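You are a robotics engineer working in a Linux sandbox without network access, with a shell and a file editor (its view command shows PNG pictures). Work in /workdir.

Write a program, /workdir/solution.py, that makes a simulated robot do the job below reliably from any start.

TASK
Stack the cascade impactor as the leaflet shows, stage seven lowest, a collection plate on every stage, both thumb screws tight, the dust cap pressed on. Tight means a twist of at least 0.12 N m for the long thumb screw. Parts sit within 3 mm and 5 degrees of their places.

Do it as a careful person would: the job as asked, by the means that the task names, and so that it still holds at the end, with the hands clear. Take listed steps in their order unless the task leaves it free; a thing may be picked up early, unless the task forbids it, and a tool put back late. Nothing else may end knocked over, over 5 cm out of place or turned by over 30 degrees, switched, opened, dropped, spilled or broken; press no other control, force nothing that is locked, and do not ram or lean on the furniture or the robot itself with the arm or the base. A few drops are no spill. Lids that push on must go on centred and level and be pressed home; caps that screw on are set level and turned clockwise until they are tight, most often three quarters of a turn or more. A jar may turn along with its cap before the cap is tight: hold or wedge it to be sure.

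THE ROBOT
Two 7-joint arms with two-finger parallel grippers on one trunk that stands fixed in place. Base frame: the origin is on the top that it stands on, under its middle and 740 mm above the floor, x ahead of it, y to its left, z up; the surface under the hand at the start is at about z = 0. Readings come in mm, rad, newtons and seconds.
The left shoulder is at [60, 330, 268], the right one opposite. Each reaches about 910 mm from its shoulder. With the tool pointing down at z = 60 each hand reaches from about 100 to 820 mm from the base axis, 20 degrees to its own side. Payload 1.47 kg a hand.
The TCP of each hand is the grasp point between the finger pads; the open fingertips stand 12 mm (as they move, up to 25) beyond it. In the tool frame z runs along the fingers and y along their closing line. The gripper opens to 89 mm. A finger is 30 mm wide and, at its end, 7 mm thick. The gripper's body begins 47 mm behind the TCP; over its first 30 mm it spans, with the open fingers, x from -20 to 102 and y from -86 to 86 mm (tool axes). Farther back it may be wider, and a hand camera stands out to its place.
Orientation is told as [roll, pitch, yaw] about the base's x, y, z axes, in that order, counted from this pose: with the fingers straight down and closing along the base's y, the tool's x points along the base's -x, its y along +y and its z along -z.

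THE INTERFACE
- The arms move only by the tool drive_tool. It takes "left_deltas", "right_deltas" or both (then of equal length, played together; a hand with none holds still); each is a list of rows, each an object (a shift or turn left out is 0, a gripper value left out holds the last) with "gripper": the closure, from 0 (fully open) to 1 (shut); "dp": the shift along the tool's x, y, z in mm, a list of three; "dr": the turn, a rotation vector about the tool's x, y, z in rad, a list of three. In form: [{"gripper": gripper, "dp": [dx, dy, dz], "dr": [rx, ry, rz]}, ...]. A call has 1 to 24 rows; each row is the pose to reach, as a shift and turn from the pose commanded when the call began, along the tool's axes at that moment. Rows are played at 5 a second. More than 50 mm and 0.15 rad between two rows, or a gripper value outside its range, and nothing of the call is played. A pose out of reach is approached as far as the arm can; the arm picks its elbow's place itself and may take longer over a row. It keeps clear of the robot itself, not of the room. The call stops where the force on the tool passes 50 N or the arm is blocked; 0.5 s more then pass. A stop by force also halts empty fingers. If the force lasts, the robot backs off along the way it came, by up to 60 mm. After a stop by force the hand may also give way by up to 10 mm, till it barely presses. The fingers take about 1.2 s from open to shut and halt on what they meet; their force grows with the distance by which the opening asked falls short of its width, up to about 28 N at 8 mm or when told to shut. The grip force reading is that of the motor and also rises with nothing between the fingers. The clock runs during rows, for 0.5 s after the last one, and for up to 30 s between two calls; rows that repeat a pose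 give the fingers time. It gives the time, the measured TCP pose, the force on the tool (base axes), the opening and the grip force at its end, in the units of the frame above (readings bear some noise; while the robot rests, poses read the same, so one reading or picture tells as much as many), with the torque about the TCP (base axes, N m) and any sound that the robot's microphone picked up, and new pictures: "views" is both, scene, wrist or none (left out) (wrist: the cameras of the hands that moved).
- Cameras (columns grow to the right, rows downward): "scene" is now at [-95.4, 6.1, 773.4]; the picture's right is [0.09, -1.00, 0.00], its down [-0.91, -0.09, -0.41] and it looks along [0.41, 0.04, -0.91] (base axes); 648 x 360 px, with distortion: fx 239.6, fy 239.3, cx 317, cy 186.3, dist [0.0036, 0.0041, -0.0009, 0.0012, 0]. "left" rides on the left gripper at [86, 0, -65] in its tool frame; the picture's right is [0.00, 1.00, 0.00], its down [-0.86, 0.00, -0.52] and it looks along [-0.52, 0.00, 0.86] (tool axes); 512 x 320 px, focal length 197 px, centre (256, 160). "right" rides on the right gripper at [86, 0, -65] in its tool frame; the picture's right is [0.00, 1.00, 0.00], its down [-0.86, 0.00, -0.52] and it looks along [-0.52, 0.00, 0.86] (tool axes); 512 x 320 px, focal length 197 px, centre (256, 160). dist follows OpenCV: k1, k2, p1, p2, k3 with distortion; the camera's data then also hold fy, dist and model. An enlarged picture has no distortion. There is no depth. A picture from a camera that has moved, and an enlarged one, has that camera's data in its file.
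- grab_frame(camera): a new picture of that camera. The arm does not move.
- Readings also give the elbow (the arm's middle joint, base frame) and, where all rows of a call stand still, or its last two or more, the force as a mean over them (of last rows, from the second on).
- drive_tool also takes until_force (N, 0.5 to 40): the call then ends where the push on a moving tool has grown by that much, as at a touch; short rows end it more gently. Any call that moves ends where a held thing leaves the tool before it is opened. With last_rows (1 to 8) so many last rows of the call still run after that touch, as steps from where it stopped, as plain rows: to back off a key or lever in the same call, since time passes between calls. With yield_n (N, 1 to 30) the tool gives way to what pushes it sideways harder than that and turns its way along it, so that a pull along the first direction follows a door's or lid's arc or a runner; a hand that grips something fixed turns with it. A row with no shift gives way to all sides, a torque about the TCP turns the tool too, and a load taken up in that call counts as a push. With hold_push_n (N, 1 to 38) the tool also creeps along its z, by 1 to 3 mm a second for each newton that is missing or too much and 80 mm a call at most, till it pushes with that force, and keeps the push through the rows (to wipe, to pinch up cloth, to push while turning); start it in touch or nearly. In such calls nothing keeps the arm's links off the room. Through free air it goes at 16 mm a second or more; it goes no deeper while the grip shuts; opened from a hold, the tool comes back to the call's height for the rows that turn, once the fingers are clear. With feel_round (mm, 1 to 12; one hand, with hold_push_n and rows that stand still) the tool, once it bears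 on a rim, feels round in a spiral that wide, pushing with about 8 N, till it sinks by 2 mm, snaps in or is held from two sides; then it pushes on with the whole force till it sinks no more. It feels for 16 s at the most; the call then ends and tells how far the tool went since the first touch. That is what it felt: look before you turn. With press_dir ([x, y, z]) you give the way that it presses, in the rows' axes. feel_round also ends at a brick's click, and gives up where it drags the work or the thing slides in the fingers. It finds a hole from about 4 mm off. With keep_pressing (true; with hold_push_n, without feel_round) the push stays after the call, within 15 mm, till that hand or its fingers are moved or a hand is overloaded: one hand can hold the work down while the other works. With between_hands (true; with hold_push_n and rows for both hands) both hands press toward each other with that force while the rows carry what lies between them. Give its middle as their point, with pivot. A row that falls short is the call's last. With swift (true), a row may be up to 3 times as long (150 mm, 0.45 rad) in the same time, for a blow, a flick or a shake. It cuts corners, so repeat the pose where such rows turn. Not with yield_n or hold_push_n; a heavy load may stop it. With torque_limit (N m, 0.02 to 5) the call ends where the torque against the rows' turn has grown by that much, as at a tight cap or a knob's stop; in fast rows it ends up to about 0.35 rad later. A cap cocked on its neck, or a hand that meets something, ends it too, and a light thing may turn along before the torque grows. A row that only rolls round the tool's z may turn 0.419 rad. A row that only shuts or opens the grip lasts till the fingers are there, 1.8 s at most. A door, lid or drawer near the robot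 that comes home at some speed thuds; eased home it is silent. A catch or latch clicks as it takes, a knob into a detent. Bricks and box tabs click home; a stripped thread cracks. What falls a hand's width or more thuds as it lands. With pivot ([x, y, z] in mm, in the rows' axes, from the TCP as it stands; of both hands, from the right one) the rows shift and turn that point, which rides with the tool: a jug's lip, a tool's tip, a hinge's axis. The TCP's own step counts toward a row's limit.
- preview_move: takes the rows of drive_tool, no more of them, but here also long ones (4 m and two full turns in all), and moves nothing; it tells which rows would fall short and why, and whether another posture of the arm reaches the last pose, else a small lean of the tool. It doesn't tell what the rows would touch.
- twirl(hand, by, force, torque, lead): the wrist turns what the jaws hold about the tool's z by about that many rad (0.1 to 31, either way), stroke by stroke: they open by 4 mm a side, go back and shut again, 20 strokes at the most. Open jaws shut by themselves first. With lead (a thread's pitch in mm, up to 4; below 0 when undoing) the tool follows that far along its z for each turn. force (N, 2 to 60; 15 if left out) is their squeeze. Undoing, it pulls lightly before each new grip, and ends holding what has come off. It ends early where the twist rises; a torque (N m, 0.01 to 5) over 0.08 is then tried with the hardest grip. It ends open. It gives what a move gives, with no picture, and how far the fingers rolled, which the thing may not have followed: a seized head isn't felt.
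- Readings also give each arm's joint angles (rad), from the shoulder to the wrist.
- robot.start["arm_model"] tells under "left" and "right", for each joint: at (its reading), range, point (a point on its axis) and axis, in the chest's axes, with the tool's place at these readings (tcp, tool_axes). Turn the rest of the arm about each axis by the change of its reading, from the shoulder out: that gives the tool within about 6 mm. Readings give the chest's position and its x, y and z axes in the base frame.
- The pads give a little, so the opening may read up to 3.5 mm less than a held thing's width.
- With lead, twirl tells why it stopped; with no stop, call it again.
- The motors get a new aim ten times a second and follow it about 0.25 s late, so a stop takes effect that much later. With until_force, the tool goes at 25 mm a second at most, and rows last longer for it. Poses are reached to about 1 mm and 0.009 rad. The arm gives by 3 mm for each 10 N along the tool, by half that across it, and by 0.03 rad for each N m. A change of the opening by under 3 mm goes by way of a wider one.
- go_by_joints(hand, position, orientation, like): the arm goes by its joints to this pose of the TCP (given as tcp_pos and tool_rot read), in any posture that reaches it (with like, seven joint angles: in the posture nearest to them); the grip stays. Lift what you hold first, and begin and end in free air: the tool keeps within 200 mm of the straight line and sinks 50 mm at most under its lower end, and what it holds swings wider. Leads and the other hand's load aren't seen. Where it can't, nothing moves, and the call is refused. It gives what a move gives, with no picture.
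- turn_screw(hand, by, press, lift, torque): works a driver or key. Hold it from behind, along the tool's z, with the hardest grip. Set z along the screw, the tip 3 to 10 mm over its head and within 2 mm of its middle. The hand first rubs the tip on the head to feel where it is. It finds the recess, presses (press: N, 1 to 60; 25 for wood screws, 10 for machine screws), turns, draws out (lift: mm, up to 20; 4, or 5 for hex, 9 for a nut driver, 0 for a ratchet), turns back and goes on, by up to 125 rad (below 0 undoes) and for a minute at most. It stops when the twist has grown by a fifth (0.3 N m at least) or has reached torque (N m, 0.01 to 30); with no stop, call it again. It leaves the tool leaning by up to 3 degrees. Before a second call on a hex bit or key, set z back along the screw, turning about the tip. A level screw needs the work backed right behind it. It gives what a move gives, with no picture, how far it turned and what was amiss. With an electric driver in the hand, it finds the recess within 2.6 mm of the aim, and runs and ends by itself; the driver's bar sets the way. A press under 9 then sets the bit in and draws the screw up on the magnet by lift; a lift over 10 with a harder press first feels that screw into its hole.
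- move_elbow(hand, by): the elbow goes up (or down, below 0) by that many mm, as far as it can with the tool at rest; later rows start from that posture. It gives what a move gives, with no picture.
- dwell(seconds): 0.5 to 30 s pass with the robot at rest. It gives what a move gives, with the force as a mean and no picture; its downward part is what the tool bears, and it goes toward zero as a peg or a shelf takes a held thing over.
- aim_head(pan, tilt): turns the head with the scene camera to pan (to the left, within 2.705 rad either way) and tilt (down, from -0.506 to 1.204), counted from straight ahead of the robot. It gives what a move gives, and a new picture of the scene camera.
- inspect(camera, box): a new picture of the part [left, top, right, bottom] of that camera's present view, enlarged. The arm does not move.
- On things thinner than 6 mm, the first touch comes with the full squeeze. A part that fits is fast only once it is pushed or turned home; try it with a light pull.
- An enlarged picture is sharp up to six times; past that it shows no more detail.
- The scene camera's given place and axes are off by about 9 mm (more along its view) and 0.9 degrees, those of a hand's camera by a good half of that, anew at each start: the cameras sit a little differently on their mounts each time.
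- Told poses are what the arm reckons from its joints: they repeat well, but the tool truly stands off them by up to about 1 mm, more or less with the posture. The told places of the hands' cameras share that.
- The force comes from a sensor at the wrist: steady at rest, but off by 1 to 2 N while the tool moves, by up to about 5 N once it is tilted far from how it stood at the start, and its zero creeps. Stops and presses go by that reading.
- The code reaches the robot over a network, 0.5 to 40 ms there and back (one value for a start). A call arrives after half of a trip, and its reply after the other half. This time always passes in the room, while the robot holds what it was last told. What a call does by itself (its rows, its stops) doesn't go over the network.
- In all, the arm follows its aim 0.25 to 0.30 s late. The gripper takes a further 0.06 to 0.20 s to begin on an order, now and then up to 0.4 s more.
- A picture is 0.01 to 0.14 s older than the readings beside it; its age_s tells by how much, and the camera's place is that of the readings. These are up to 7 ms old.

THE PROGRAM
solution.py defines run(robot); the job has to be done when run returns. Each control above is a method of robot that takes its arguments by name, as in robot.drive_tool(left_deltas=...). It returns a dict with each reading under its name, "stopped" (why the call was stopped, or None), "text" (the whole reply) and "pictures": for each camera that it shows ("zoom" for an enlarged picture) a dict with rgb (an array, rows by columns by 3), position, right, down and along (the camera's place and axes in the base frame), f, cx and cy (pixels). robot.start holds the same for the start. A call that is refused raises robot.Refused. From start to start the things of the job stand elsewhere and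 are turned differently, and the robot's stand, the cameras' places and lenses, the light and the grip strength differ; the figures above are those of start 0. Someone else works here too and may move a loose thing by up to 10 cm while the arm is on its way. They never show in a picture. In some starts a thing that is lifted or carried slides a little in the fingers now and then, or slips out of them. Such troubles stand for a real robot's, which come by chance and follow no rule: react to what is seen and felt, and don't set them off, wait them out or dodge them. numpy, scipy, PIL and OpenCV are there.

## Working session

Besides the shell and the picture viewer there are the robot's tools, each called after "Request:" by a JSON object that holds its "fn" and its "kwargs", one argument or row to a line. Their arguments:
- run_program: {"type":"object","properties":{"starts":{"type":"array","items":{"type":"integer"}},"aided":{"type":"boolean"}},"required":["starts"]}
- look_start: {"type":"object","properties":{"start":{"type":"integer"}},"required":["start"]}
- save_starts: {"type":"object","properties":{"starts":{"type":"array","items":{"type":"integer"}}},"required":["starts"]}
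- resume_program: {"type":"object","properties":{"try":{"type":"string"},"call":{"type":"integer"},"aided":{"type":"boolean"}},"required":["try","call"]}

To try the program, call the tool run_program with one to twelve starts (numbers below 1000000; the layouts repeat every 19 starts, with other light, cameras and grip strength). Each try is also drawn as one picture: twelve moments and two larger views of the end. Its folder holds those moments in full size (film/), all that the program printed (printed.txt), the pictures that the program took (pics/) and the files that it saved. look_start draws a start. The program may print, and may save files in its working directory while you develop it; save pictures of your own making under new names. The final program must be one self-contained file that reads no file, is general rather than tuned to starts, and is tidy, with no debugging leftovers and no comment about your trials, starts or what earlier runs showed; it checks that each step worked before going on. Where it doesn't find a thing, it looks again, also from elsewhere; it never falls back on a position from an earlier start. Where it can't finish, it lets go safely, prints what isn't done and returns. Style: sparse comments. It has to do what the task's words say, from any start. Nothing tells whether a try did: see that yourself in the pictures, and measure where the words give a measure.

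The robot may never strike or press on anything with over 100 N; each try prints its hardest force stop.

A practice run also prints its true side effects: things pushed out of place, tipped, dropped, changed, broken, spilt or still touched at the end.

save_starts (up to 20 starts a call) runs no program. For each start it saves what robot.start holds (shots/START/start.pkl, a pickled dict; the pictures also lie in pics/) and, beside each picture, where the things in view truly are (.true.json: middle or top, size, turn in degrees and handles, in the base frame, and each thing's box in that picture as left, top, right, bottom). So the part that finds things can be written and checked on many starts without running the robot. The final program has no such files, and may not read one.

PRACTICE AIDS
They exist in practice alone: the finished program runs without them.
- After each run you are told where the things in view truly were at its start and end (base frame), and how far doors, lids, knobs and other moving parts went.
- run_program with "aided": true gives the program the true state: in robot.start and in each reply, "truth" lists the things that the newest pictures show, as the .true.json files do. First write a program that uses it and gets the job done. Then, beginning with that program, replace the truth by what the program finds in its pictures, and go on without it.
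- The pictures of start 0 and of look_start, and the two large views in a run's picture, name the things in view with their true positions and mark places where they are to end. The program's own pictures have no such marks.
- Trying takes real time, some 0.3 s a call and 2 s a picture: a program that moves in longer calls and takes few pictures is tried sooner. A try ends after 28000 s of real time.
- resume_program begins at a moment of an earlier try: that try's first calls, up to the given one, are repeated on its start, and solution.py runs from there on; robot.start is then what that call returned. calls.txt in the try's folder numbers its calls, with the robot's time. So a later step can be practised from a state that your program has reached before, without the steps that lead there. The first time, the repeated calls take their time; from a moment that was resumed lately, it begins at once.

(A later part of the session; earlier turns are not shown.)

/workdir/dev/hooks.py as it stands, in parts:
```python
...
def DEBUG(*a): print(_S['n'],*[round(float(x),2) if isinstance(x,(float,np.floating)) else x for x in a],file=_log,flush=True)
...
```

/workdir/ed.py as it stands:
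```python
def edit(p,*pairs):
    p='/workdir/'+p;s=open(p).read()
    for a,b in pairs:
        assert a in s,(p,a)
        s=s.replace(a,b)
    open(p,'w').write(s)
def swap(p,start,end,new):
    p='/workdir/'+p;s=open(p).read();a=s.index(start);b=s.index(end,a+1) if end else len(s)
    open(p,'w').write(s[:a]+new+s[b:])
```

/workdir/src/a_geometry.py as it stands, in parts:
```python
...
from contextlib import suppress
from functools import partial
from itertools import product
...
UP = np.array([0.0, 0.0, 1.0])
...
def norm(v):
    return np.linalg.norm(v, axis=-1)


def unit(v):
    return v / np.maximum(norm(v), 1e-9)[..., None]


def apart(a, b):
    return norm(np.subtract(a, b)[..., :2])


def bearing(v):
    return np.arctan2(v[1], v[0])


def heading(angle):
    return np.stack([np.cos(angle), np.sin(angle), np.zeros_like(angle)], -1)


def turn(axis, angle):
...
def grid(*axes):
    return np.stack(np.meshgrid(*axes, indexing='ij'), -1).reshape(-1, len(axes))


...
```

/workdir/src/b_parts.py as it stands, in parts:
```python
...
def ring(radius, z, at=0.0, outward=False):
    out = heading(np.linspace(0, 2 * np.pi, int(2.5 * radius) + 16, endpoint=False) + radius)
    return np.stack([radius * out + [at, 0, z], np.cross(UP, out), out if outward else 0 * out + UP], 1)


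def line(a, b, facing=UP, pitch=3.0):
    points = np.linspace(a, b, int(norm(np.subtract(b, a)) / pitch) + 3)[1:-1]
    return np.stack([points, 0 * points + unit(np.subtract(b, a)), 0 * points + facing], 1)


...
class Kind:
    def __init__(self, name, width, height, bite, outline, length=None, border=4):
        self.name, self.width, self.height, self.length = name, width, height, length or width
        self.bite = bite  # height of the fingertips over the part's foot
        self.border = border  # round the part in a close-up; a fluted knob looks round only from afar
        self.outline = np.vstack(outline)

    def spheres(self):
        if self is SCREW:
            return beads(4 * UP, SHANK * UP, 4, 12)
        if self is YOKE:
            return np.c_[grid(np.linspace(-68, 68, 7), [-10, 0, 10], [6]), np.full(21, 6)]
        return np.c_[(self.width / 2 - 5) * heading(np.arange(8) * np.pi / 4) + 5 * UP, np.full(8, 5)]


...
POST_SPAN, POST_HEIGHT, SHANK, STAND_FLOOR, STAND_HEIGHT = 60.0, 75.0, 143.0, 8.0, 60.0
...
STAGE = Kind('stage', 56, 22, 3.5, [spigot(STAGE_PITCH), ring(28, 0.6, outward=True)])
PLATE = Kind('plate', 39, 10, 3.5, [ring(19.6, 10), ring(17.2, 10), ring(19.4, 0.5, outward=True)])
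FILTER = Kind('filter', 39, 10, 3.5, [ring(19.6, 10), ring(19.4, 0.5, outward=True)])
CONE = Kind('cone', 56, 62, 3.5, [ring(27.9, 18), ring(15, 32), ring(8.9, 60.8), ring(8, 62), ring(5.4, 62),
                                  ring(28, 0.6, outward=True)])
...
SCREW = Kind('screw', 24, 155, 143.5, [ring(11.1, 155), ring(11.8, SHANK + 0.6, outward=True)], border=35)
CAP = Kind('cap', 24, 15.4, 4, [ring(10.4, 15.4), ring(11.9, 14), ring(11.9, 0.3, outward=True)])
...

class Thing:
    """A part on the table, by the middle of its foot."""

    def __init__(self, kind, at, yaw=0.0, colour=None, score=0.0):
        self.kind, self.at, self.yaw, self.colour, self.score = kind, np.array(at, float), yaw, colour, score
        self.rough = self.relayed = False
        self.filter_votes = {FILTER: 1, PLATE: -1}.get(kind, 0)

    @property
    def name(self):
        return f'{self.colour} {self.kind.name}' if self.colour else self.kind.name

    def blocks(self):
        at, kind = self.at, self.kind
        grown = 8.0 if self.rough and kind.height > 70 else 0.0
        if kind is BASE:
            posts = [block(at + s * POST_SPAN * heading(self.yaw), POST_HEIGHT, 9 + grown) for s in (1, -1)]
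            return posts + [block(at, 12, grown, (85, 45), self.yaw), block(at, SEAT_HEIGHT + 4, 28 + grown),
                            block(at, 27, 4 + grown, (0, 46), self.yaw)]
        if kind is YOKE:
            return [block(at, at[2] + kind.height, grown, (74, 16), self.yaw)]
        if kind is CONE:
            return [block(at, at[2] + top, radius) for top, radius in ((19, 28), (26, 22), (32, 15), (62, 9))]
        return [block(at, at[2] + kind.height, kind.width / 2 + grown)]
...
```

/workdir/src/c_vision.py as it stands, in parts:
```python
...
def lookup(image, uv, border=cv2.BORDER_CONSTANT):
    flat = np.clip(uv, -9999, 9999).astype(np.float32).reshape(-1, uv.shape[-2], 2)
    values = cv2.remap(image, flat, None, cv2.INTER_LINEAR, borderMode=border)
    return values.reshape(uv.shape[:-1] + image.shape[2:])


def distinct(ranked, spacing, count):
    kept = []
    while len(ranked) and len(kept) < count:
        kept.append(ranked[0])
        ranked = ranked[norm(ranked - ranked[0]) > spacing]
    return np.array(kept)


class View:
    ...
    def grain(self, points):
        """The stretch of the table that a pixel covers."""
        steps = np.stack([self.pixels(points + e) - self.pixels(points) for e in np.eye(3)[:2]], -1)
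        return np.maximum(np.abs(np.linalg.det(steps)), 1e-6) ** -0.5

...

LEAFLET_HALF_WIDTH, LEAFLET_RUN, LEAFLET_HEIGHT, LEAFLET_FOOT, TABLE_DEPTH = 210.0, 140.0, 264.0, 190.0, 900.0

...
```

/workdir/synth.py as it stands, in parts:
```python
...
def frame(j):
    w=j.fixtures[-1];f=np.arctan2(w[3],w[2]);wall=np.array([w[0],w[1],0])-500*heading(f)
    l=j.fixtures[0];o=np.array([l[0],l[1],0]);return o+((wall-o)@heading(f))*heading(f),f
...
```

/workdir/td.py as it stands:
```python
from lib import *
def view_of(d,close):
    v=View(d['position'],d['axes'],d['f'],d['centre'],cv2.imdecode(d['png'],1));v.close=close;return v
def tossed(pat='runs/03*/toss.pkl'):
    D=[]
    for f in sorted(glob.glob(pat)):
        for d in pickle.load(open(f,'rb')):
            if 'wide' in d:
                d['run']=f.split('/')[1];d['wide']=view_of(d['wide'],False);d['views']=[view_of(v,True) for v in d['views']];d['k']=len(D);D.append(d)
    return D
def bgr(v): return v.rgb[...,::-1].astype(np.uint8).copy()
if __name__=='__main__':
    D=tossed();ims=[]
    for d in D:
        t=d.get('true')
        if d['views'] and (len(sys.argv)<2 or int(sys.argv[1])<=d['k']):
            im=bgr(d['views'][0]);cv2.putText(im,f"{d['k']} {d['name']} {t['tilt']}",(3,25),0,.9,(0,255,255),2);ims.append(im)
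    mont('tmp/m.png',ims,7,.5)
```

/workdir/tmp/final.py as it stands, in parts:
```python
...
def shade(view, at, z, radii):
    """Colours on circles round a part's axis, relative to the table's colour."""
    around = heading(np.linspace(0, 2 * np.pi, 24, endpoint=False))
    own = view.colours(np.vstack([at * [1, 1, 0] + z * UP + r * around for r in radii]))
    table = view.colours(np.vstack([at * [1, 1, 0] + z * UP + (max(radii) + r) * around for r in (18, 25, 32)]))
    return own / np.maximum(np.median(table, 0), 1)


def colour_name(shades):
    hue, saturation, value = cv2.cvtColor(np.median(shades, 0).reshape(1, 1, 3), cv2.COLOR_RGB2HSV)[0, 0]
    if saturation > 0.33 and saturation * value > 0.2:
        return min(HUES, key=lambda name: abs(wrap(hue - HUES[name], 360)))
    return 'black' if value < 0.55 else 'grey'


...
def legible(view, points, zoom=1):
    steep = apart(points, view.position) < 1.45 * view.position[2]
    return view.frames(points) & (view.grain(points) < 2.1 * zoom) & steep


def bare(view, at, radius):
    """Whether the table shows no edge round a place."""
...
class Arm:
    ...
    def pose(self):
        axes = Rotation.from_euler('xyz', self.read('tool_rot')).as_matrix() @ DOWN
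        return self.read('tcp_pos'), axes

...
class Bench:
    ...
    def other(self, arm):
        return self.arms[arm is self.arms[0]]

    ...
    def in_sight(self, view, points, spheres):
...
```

View /workdir/tmp/m.png

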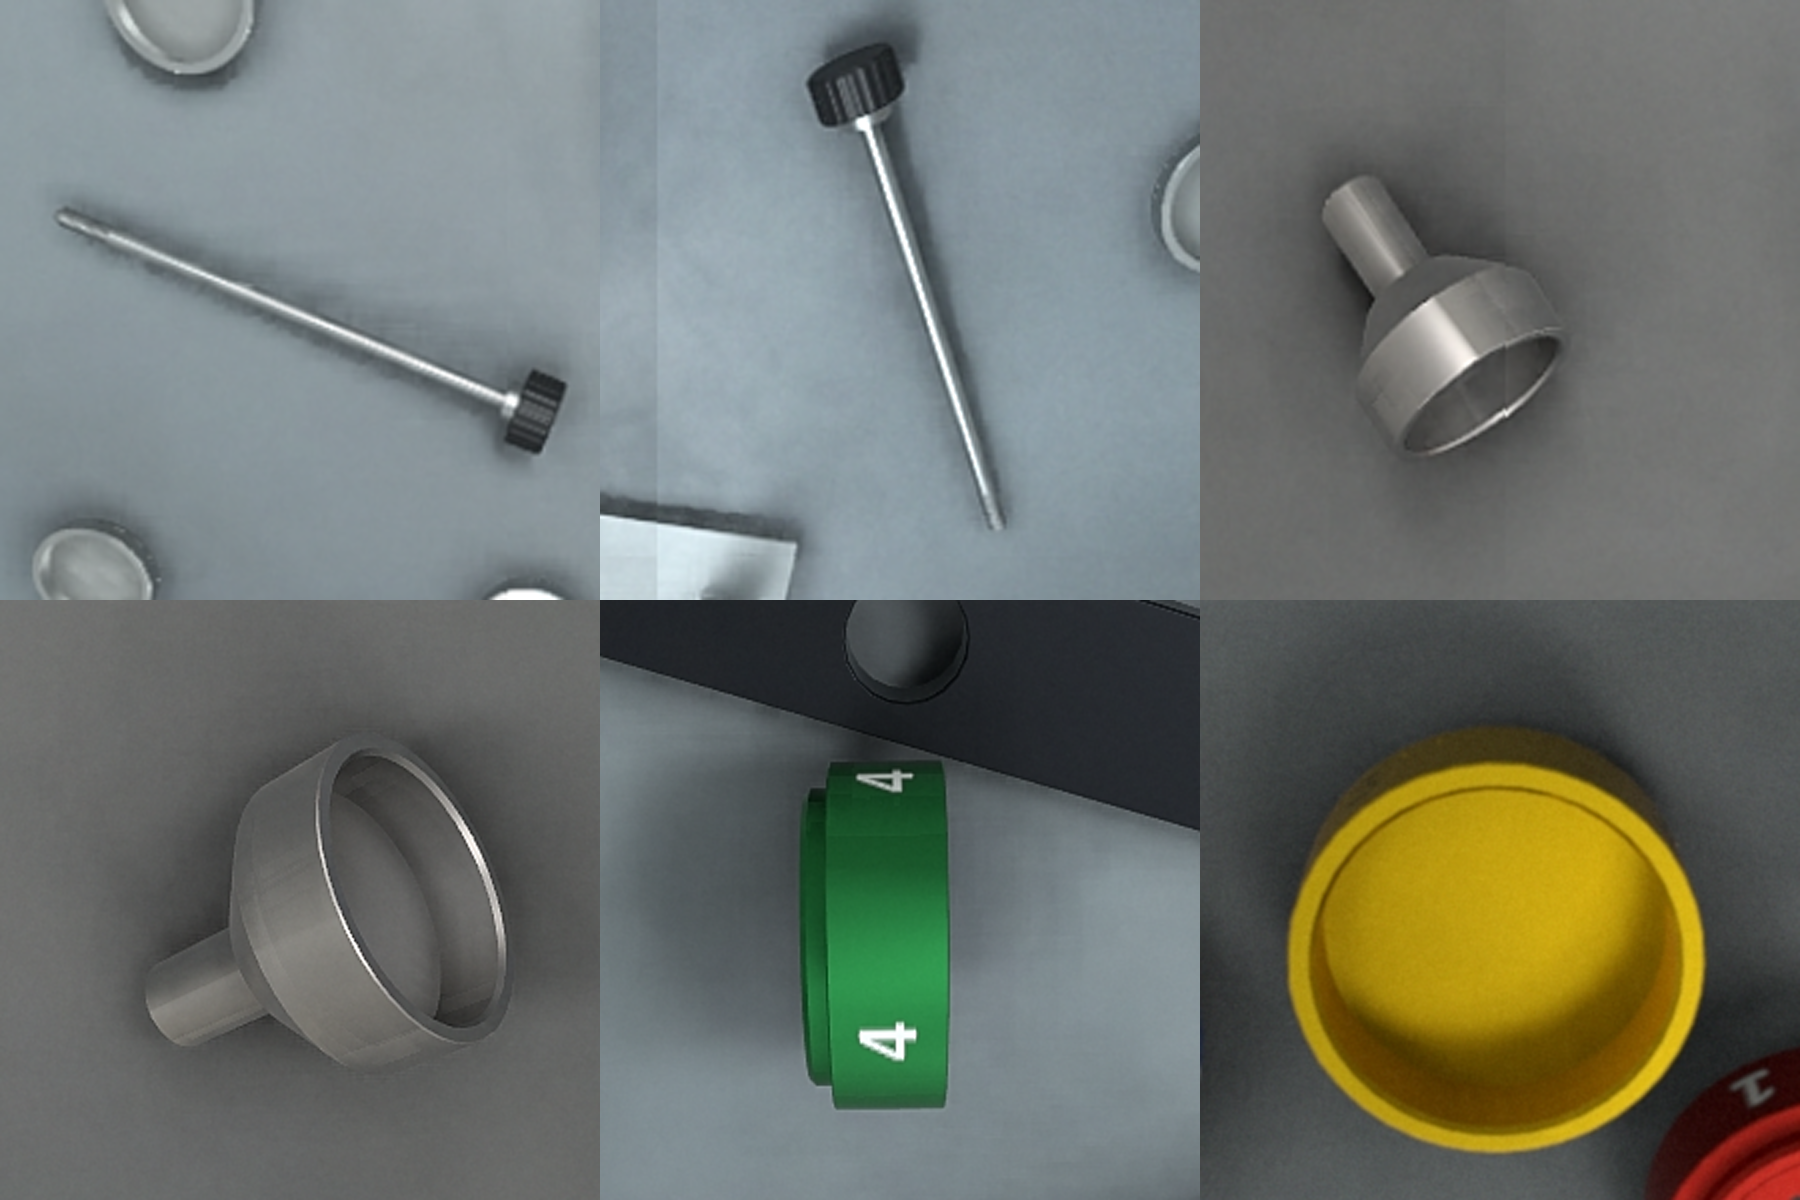

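```bash
cd /workdir && cp -r src tmp/src_v1 && python3 - <<'E'
from ed import *
edit('src/b_parts.py',("""

class Thing:
""","""
# (radius, height) round the sections of the turned parts: up the outside and back through the inside
SECTIONS = {kind: np.array(section, float) for kind, section in {
    STAGE: [(28, 0), (28, 18), (24, 18), (23.8, 22), (20.4, 22), (20.2, 18), (0, 18), (0, 14), (24.8, 14), (24.8, 0)],
    CONE: [(28, 0), (28, 18), (15, 32), (9, 32), (9, 62), (5.4, 62), (0, 14), (24.8, 14), (24.8, 0)],
    PLATE: [(19.5, 0), (19.5, 10), (17.2, 10), (17.2, 3), (0, 3), (0, 0)],
    FILTER: [(19.5, 0), (19.5, 10), (0, 10), (0, 0)],
    CAP: [(11.9, 0), (11.9, 14), (10.4, 15.4), (0, 15.4), (0, 11), (9.3, 11), (9.3, 0)],
    SCREW: [(2.6, 0), (2.6, SHANK), (11.7, SHANK), (11.7, 155), (0, 155), (0, 0)],
}.items()}


class Thing:
"""))
edit('src/c_vision.py',("""LEAFLET_HALF_WIDTH, LEAFLET_RUN,""",'''def contour(kind, eye):
    """The edges of a turned part that show from a point, both in the part's own frame."""
    section = SECTIONS[kind]
    edges = [ring(r, z) for r, z in section if r]
    for (r, z), (next_r, next_z) in zip(section, section[1:]):
        grazed = r + (next_r - r) / (next_z - z) * (eye[2] - z) if next_z > z else np.inf
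        if abs(grazed) < norm(eye[:2]):
            edges += [line(r * out + z * UP, next_r * out + next_z * UP, pitch=2)
                      for out in heading(bearing(eye) + np.arccos(grazed / norm(eye[:2])) * np.array([1, -1]))]
    edges = np.vstack(edges)
    rays = edges[:, :1] + unit(eye - edges[:, :1]) * np.arange(1.5, 60, 1.5)[:, None]
    solid = cv2.fillPoly(np.zeros((640, 120), np.uint8), [(4 * section + [0, 4]).astype(np.int32)], 1)
    inside = lookup(cv2.erode(solid, None), np.stack([4 * norm(rays[..., :2]), 4 * rays[..., 2] + 4], -1))
    return edges[~inside.any(1)]


def tipped(up):
    """The axes of a part that has been tipped over until its axis points this way."""
    return turn(2, np.arctan2(up[..., 1], up[..., 0])) @ turn(1, np.arccos(np.clip(up[..., 2], -1, 1)))


def waist_height(kind, up):
    """How high the middle of a part's widest band is when it rests on the table, tipped this way."""
    r, z = SECTIONS[kind].T
    return np.max(r * norm(up[:2]) + (kind.waist - z) * up[2])


def support(views, kind, waists, ups, blur):
    """How much of the edges in the views a part explains in poses that lie close together."""
    axes = tipped(ups)
    feet, total = waists - kind.waist * ups, 0
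    for view in views:
        outline = contour(kind, (view.position - feet[0]) @ axes.reshape(-1, 3, 3)[0])
        match = view.match(outline[::1 + int(blur)], feet, axes, int(blur / view.grain(waists[0])))
        total += match * np.sqrt(len(outline) / (5 * kind.width))
    return total / len(views)


def tumbled(views, kind, places, lifts=(0,), count=16):
    """The best (support, waist, axis) of a turned part that lies anyhow near one of these places."""
    step = 0.07 if kind is SCREW else np.pi / 11
    tilts = [1.3, 1.5] if kind is SCREW else np.arange(7 if kind is FILTER else 12) * step
    ups = [np.sin(tilt) * heading(way) + np.cos(tilt) * UP for tilt in tilts
           for way in np.linspace(0, 2 * np.pi, int(2 * np.pi * np.sin(tilt) / step) + 1, endpoint=False)]
    offsets = grid(*[np.arange(-18, 19, 3.0)] * 2, lifts)
    guesses = []
    for place, up in product(places, ups):
        waists = place * [1, 1, 0] + offsets + waist_height(kind, up) * UP
        scores = support(views, kind, waists, up, 1.6)
        guesses.append(np.r_[scores.max(), waists[scores.argmax()], 30 * up])
    chance, poses = np.random.default_rng(0), []
    for guess in distinct(np.array(sorted(guesses, key=lambda g: -g[0])), 13, count):
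        waist, up = guess[1:4], guess[4:] / 30
        for spread in 2.5 * 0.8 ** np.arange(12):
            steps = np.vstack([np.zeros(6), chance.normal(0, spread, (120, 6))])
            waists, ups = waist + steps[:, :3] * [1, 1, len(views) > 1], unit(up + 2 * steps[:, 3:] / kind.size)
            scores = support(views, kind, waists, ups, spread / 2)
            waist, up = waists[scores.argmax()], ups[scores.argmax()]
        poses.append((scores.max(), waist, up))
    return sorted(poses, key=lambda pose: -pose[0])


LEAFLET_HALF_WIDTH, LEAFLET_RUN,'''))
edit('src/b_parts.py',("        self.border = border","        self.waist = bite + {56: 5.5, 39: 1.5}.get(width, 4)\n        self.size = max(width, height)\n        self.border = border"))
E
grep -n "tipped" src/*.py | grep -v c_vision; cat > t42.py <<'E'
from td import *
from multiprocessing import Pool
D=tossed()
def kind(n): return {'filter':FILTER,'plate':PLATE,'cone':CONE,'cap':CAP,'screw':SCREW}.get(n,STAGE)
def deg(u): return int(round(np.degrees(np.arccos(u[2]))))
def f(k):
    d=D[k];t0=time.time();c=np.array(d['true']['centre']);K=kind(d['name'])
    P=tumbled(d['views'],K,[c+[7,-5,0]],(0,10,21))
    s,w,u=P[0];other=next((p for p in P if p[2]@u<.9 or norm(p[1]-w)>8),(0,0,UP))
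    return f"{k} {d['name'][:9]:9} true {d['true']['tilt']:3} got {deg(u):3} {s:.2f} off {w+u*(K.height/2-K.waist)-c} rest {w[2]-waist_height(K,u):.1f} | next {other[0]:.2f} {deg(other[2])} {time.time()-t0:.0f}s"+(' BAD' if abs(deg(u)-d['true']['tilt'])>6 else '')
with Pool(2) as p:
    for r in p.imap(f,[d['k'] for d in D if d['views']]): print(r)
E
OMP_NUM_THREADS=1 python3 t42.py
```

```text
src/f_handling.py:223:        tipped = view.fit(kind.outline, at, turned, (3, 0.5), 4, (0, 0.3, 0))
src/f_handling.py:224:        DEBUG('load', load.at, (at - tcp) @ axes, round(score, 2), (tipped[0] - tcp) @ axes, rotvec(turned.T @ tipped[1])[1].round(3), round(tipped[2], 2))
src/f_handling.py:225:        if kind is not SCREW and tipped[2] > 1.15 * score and norm(rotvec(turned.T @ tipped[1])) > 0.03:
src/f_handling.py:226:            at, turned, score = tipped
src/g_job.py:218:        """How far the yoke's end at this side is tipped down."""
2 purple st true  33 got  33 0.32 off [-0.62  1.46  0.6 ] rest 0.2 | next 0.29 146 5s
5 yellow st true  34 got  34 0.38 off [ 1.12  0.32 -0.05] rest 0.2 | next 0.37 146 5s
6 plate     true  40 got  39 0.41 off [0.01 0.21 0.07] rest -0.1 | next 0.33 142 3s
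7 green sta true  33 got  34 0.36 off [ 0.69 -0.43  0.1 ] rest -0.6 | next 0.32 145 5s
8 plate     true  40 got  41 0.46 off [ 0.66 -0.31  0.26] rest -0.3 | next 0.30 142 3s
9 cone      true 113 got 113 0.38 off [ 0.66 -0.09 -0.16] rest -0.7 | next 0.09 98 5s
11 orange st true  34 got  34 0.36 off [ 0.92 -0.14  0.43] rest -0.3 | next 0.33 146 5s
12 plate     true   0 got   1 0.50 off [-0.33 -0.22 -0.05] rest -0.5 | next 0.42 179 3s
15 orange st true  30 got 149 0.35 off [ 1.25 -0.84 -3.62] rest -2.4 | next 0.34 30 5s BAD
18 red stage true  32 got  31 0.36 off [ 0.36  0.76 -0.64] rest -0.4 | next 0.33 147 5s
20 red stage true 180 got 178 0.41 off [-1.09  0.83 -0.27] rest -0.9 | next 0.31 1 5s
21 blue stag true 180 got 179 0.41 off [-1.02  1.22 -0.19] rest -0.5 | next 0.30 1 5s
22 plate     true   0 got   1 0.45 off [0.46 1.24 0.39] rest -0.1 | next 0.37 179 3s
23 plate     true   0 got   2 0.43 off [-1.55  0.48 -0.17] rest -0.7 | next 0.39 178 3s
25 black sta true  13 got  13 0.37 off [ 0.42 -0.08 -0.03] rest -0.2 | next 0.33 165 5s
27 blue stag true 180 got 179 0.42 off [ 0.4   0.34 -0.14] rest -0.4 | next 0.31 0 5s
28 green sta true  90 got  90 0.38 off [0.24 0.32 0.07] rest -1.0 | next 0.15 89 5s
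29 plate     true   0 got   1 0.46 off [ 0.23  0.61 -0.77] rest -1.0 | next 0.35 178 3s
30 plate     true   0 got   1 0.46 off [ 0.17  0.3  -0.69] rest -1.1 | next 0.27 173 3s
33 filter    true 180 got   2 0.39 off [ 0.65 -0.21 -1.57] rest -2.3 | next 0.24 27 1s BAD
34 black sta true  12 got  12 0.39 off [-0.59 -0.67 -0.98] rest -0.4 | next 0.36 166 5s
36 yellow st true 180 got 179 0.43 off [-0.35 -0.56  0.15] rest -0.1 | next 0.33 0 5s
37 blue stag true 180 got 179 0.40 off [-0.45 -0.47 -0.35] rest -0.7 | next 0.20 27 6s
38 plate     true   0 got   2 0.44 off [-0.16 -0.33  0.34] rest -0.2 | next 0.36 179 3s
39 plate     true 180 got 178 0.31 off [-0.33 -0.02 -0.93] rest -1.7 | next 0.21 154 3s
42 filter    true   0 got   2 0.43 off [ 0.05 -0.31 -0.21] rest -0.9 | next 0.25 25 2s
43 black sta true  11 got  11 0.31 off [-0.66 -0.32 -0.25] rest -0.2 | next 0.30 168 5s
45 purple st true 180 got 179 0.39 off [-0.31 -0.5  -0.06] rest -0.3 | next 0.24 5 5s
46 blue stag true 180 got 178 0.40 off [-0.48  0.51 -0.04] rest -0.7 | next 0.28 1 5s
47 plate     true   0 got   1 0.45 off [-0.32 -0.17  0.26] rest -0.0 | next 0.38 179 3s
48 plate     true   0 got   2 0.39 off [-0.34 -0.27 -0.15] rest -0.8 | next 0.34 177 3s
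51 black sta true  13 got  13 0.34 off [-0.37 -0.38  0.03] rest 0.2 | next 0.25 166 5s
53 green sta true 180 got 178 0.38 off [-0.24  0.72  0.09] rest -0.6 | next 0.25 5 5s
54 blue stag true 180 got 179 0.42 off [-0.54  0.72 -0.34] rest -0.9 | next 0.29 0 5s
55 plate     true   0 got   1 0.45 off [ 0.09  0.2  -0.1 ] rest -0.4 | next 0.38 179 3s
58 filter    true 180 got   2 0.42 off [-0.37  0.26 -1.05] rest -1.9 | next 0.19 43 2s BAD
59 black sta true  13 got  14 0.40 off [-0.04  0.37 -0.66] rest -0.9 | next 0.34 166 5s
60 blue stag true 180 got 179 0.40 off [-0.05  0.35  0.61] rest 0.0 | next 0.28 1 5s
61 green sta true 180 got 178 0.40 off [0.68 0.62 1.01] rest 0.3 | next 0.20 151 5s
62 plate     true   0 got   2 0.48 off [-0.06  0.    0.14] rest -0.4 | next 0.41 178 3s
63 plate     true   0 got   1 0.47 off [-0.27  0.68 -0.07] rest -0.5 | next 0.35 178 3s
```

```bash
cd /workdir && python3 - <<'E'
from ed import *
swap('src/c_vision.py','def contour(kind, eye):','LEAFLET_HALF_WIDTH, LEAFLET_RUN,','''@cache
def contour(kind, beside, above):
    """The edges of a turned part that show from a point beside its axis, along its x, and above its foot."""
    section = SECTIONS[kind]
    edges = [ring(r, z) for r, z in section if r]
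    for (r, z), (next_r, next_z) in zip(section, section[1:]):
        grazed = r + (next_r - r) / (next_z - z) * (above - z) if next_z > z else np.inf
        if abs(grazed) < beside:
            edges += [line(r * out + z * UP, next_r * out + next_z * UP, pitch=2)
                      for out in heading(np.arccos(grazed / beside) * np.array([1, -1]))]
    edges = np.vstack(edges)
    rays = edges[:, :1] + unit([beside, 0, above] - edges[:, :1]) * np.arange(1.5, 60, 1.5)[:, None]
    solid = cv2.fillPoly(np.zeros((640, 120), np.uint8), [(4 * section + [0, 4]).astype(np.int32)], 1)
    inside = lookup(cv2.erode(solid, None), np.stack([4 * norm(rays[..., :2]), 4 * rays[..., 2] + 4], -1))
    return edges[~inside.any(1)]


def support(views, kind, waists, ups, blur):
    """How much of the edges in the views a turned part explains, for poses that lie close together."""
    feet, total = waists - kind.waist * ups, 0
    for view in views:
        eye = view.position - feet.mean(0)
        across = unit(np.cross(ups, eye))
        axes = np.stack([np.cross(across, ups), across, ups], -1)
        outline = contour(kind, *np.round(eye @ axes[0], -1)[::2])
        match = view.match(outline[::1 + int(blur)], feet, axes, int(blur * view.f / norm(eye)))
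        total += match * np.sqrt(len(outline) / (5 * kind.width))
    return total / len(views) * (1 + 0.07 * ups[:, 2])


def tumbled(views, kind, places, shunned):
    """The best (support, waist, axis) of a turned part that lies anyhow near one of these places."""
    step = 0.07 if kind is SCREW else np.pi / 11
    tilts = [1.3, 1.5] if kind is SCREW else np.arange(7 if kind is FILTER else 12) * step
    attitudes = [np.sin(tilt) * heading(way) + np.cos(tilt) * UP for tilt in tilts
                 for way in np.linspace(0, 2 * np.pi, int(2 * np.pi * np.sin(tilt) / step) + 1, endpoint=False)]
    stereo = len(views) > 1
    offsets = grid(*[np.arange(-18, 19, 3.0)] * 2, [0, 10, 21] if stereo else [0])
    guesses = []
    for place, up in product(places, attitudes):
        waists = place * [1, 1, 0] + offsets + waist_height(kind, up) * UP
        scores = support(views, kind, waists, up[None], 1.6) * clear_of(waists, shunned)
        guesses.append(np.r_[scores.max(), waists[scores.argmax()], 30 * up])
    chance, poses = np.random.default_rng(0), []
    for guess in distinct(np.array(sorted(guesses, key=lambda g: -g[0])), 13, 16):
        waist, up = guess[1:4], unit(guess[4:])
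        for spread in 2.5 * 0.8 ** np.arange(12):
            steps = np.vstack([np.zeros(6), chance.normal(0, spread, (120, 6))])
            waists, ups = waist + steps[:, :3] * [1, 1, stereo], unit(up + 2 * steps[:, 3:] / kind.size)
            scores = support(views, kind, waists, ups, spread / 2) * clear_of(waists, shunned)
            waist, up = waists[scores.argmax()], ups[scores.argmax()]
        poses.append((scores.max(), waist, up))
    DEBUG('poses', *[(round(s, 2), int(np.degrees(np.arccos(u[2])))) for s, _, u in sorted(poses, key=lambda p: -p[0])[:8]]) if stereo else 0
    return max(poses, key=lambda pose: pose[0])


def clear_of(points, places):
    return np.all(apart(points[..., None, :], np.reshape(places, (-1, 3))) > 13, -1)


def strays(view, thing, places, shunned):
    """The (support, waist, axis) poses in which a fallen part may lie at these places, the best first."""
    colour = thing.colour or {CAP: 'red', SCREW: 'black'}.get(thing.kind, 'grey')
    places = [at for at in places if not bare(view, at, thing.kind.width / 2)
              and colour_name(shade(view, at, at[2], (2, 4, 12))[:48]) == colour]
    places = distinct(np.array(places), 22, 150)
    poses = [tumbled([view], thing.kind, places[k:k + 15], shunned) for k in range(0, len(places), 15)]
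    return sorted(poses, key=lambda pose: -pose[0])


''')
edit('src/b_parts.py',("""

class Thing:
""",'''

def waist_height(kind, up):
    """How high a turned part's waist is when it rests on the table with its axis pointing this way."""
    r, z = SECTIONS[kind].T
    return np.max(r * norm(up[:2]) + (kind.waist - z) * up[2])


class Thing:
'''),("        self.waist = bite + {56: 5.5, 39: 1.5}.get(width, 4)\n",""),
("""    def spheres(self):
        if self is SCREW:""",'''    @property
    def waist(self):
        """The height of the middle of a turned part's widest band."""
        r, z = SECTIONS[self].T
        return z[r == r.max()].mean()

    def spheres(self):
        if self is SCREW:'''))
edit('src/a_geometry.py',("from functools import partial","from functools import cache, partial"))
E
cat final.py; cat > t43.py <<'E'
from td import *
import lib
lib.DEBUG=lambda *a:0
from multiprocessing import Pool
D=tossed()
def kind(n): return {'filter':FILTER,'plate':PLATE,'cone':CONE,'cap':CAP,'screw':SCREW}.get(n,STAGE)
def deg(u): return int(round(np.degrees(np.arccos(u[2]))))
def f(k):
    d=D[k];t0=time.time();K=kind(d['name']);c=np.array(d['true']['centre']) if 'true' in d else d['spot'];v=d['wide']
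    b=Bench.__new__(Bench);b.fixtures=d['fixtures']
    at=c*[1,1,0]+[50,30,0]
    places=at+grid(*[np.arange(-330,331,12.)]*2,[12.]);places=places[np.argsort(apart(places,at))]
    places=places[legible(v,places,.8)&b.in_sight(v,places,d['screens'])]
    sh=[t['centre'] for t in d['truth'] if K in(PLATE,FILTER) and t['name'][-5:] in('plate','ilter') and apart(t['centre'],c)>5]
    P=strays(v,Thing(K,c,0,d['name'].split()[0] if K is STAGE else None),places,sh)
    return f"{k} {d['name'][:9]:9} {d.get('true',{}).get('tilt')} n{len(P)} "+' '.join(f"[{s:.2f} {deg(u)} d{apart(w,c):.0f}]" for s,w,u in P[:4])+f" {time.time()-t0:.0f}s"
with Pool(2) as p:
    for r in p.imap(f,[d['k'] for d in D if d.get('true',{}).get('tilt')!=0]): print(r)
E
OMP_NUM_THREADS=1 python3 t43.py
```

```text
import glob,sys
s=''.join(open(p).read().rstrip('\n')+'\n' for p in sorted(glob.glob('/workdir/src/[a-z]_*.py')))
s=''.join(l for l in s.splitlines(True) if not l.lstrip().startswith('DEBUG('))
assert 'DEBUG' not in s
compile(s,'solution.py','exec')
out=sys.argv[1] if sys.argv[1:] else '/workdir/solution.py'
open(out,'w').write(s)
print(out,len(s.split('\n')),'lines; long:',[k+1 for k,l in enumerate(s.split('\n')) if len(l)>120])
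0 cone      None n10 [0.53 98 d155] [0.53 98 d172] [0.52 61 d124] [0.52 61 d124] 34s
1 screw     None n1 [0.66 72 d27] 3s
2 purple st 33 n1 [0.58 30 d2] 2s
3 cone      None n10 [0.50 94 d223] [0.45 133 d238] [0.42 133 d242] [0.42 133 d243] 34s
4 screw     None n1 [0.53 74 d27] 2s
5 yellow st 34 n1 [0.64 32 d1] 2s
6 plate     40 n10 [0.69 47 d211] [0.61 80 d156] [0.61 79 d151] [0.61 79 d176] 21s
7 green sta 33 n1 [0.61 33 d2] 2s
8 plate     40 n10 [0.69 51 d249] [0.68 51 d278] [0.68 62 d310] [0.67 51 d282] 22s
9 cone      113 n10 [0.46 159 d140] [0.46 167 d139] [0.44 92 d129] [0.44 114 d19] 35s
10 screw     None n1 [0.64 71 d13] 3s
11 orange st 34 n1 [0.62 31 d3] 2s
13 cone      None n10 [0.56 60 d215] [0.55 60 d265] [0.55 60 d266] [0.55 60 d266] 34s
14 screw     None n3 [0.68 73 d25] [0.52 78 d216] [0.37 84 d326] 8s
15 orange st 30 n1 [0.63 28 d1] 3s
16 cone      None n10 [0.50 58 d119] [0.48 142 d111] [0.48 95 d207] [0.48 59 d101] 39s
17 screw     None n3 [0.61 89 d209] [0.56 90 d280] [0.39 76 d321] 8s
18 red stage 32 n1 [0.59 10 d4] 3s
19 screw     None n1 [0.60 68 d142] 4s
20 red stage 180 n1 [0.65 178 d1] 3s
21 blue stag 180 n1 [0.63 178 d1] 3s
24 cone      None n10 [0.51 51 d201] [0.51 55 d164] [0.49 129 d169] [0.47 125 d131] 37s
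25 black sta 13 n1 [0.52 62 d155] 5s
26 screw     None n2 [0.75 84 d16] [0.65 92 d344] 5s
27 blue stag 180 n1 [0.62 21 d6] 3s
28 green sta 90 n1 [0.32 9 d15] 2s
31 cone      None n10 [0.47 138 d164] [0.42 139 d334] [0.41 114 d27] [0.40 114 d27] 35s
32 cap       None n1 [0.73 3 d20] 2s
33 filter    180 n10 [0.56 8 d2] [0.48 65 d112] [0.47 64 d122] [0.43 65 d268] 13s
34 black sta 12 n2 [0.50 20 d2] [0.48 90 d288] 7s
35 screw     None n2 [0.63 89 d21] [0.36 85 d276] 4s
36 yellow st 180 n1 [0.76 14 d1] 3s
37 blue stag 180 n1 [0.71 12 d1] 3s
39 plate     180 n10 [0.67 63 d168] [0.66 60 d168] [0.63 69 d140] [0.63 63 d231] 22s
40 cone      None n10 [0.54 113 d205] [0.54 113 d205] [0.54 113 d205] [0.52 67 d212] 37s
41 cap       None n1 [0.62 11 d28] 1s
43 black sta 11 n3 [0.50 87 d390] [0.49 46 d352] [0.42 9 d1] 12s
44 screw     None n2 [0.61 87 d264] [0.50 97 d343] 5s
45 purple st 180 n1 [0.62 19 d3] 2s
46 blue stag 180 n1 [0.58 179 d1] 4s
49 cone      None n10 [0.51 80 d236] [0.50 80 d234] [0.49 141 d159] [0.48 81 d223] 34s
50 cap       None n1 [0.77 3 d15] 1s
51 black sta 13 n3 [0.55 64 d216] [0.50 1 d301] [0.50 1 d301] 9s
52 screw     None n1 [0.65 76 d15] 2s
53 green sta 180 n1 [0.65 16 d3] 2s
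54 blue stag 180 n1 [0.67 17 d1] 4s
56 cone      None n10 [0.51 136 d180] [0.51 136 d172] [0.51 50 d230] [0.50 50 d237] 34s
57 cap       None n1 [0.74 171 d23] 2s
58 filter    180 n10 [0.55 19 d1] [0.55 19 d1] [0.47 65 d157] [0.44 90 d299] 11s
59 black sta 13 n3 [0.57 14 d2] [0.52 177 d247] [0.48 90 d409] 9s
60 blue stag 180 n1 [0.63 17 d4] 3s
61 green sta 180 n1 [0.56 34 d6] 2s
64 cap       None n1 [0.73 165 d30] 2s
```

```bash
cd /workdir && ls && wc -l src/*.py && cat final.py && cat build.py && ls runs | tail -8
```

```text
build.py
chk.py
data.py
dev
ed.py
exp_common.py
final.py
kin0.py
lg.sh
lib.py
lib0.py
lint.py
map.py
mont.py
pics
plot.py
runs
shots
sim.py
solution.py
src
st.py
start0
synth.py
t1.py
t10.py
t11.py
t12.py
t13.py
t14.py
t15.py
t16.py
t17.py
t18.py
t19.py
t2.py
t20.py
t21.py
t22.py
t23.py
t24.py
t25.py
t26.py
t27.py
t28.py
t29.py
t3.py
t30.py
t31.py
t32.py
t33.py
t34.py
t35.py
t36.py
t37.py
t38.py
t4.py
t40.py
t41.py
t42.py
t43.py
t5.py
t6.py
t7.py
t8.py
t9.py
td.py
tmp
vw.py
   351 src/a_geometry.py
   128 src/b_parts.py
   382 src/c_vision.py
   190 src/d_arm.py
   282 src/e_bench.py
   322 src/f_handling.py
   463 src/g_job.py
  2118 total
import glob,sys
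s=''.join(open(p).read().rstrip('\n')+'\n' for p in sorted(glob.glob('/workdir/src/[a-z]_*.py')))
s=''.join(l for l in s.splitlines(True) if not l.lstrip().startswith('DEBUG('))
assert 'DEBUG' not in s
compile(s,'solution.py','exec')
out=sys.argv[1] if sys.argv[1:] else '/workdir/solution.py'
open(out,'w').write(s)
print(out,len(s.split('\n')),'lines; long:',[k+1 for k,l in enumerate(s.split('\n')) if len(l)>120])
import sys,glob,base64,zlib
parts=sorted(glob.glob('/workdir/src/[a-z]_*.py'))
s=''.join(open(p).read().rstrip('\n')+'\n' for p in parts)
for extra in sys.argv[1:]:
    if extra.endswith('.pkl'): s+='\nimport base64,zlib\nSTATE=pickle.loads(zlib.decompress(base64.b64decode(%r)))\n'%base64.b64encode(zlib.compress(open(extra,'rb').read()))
    else: s+='\n\n'+open(extra).read()
open('/workdir/solution.py','w').write(s)
compile(s,'solution.py','exec')
print(len(s.split('\n')),'lines')
032_start209
032_start211
032_start213
032_start215
032_start216
032_start218
032_start219
032_start220
```

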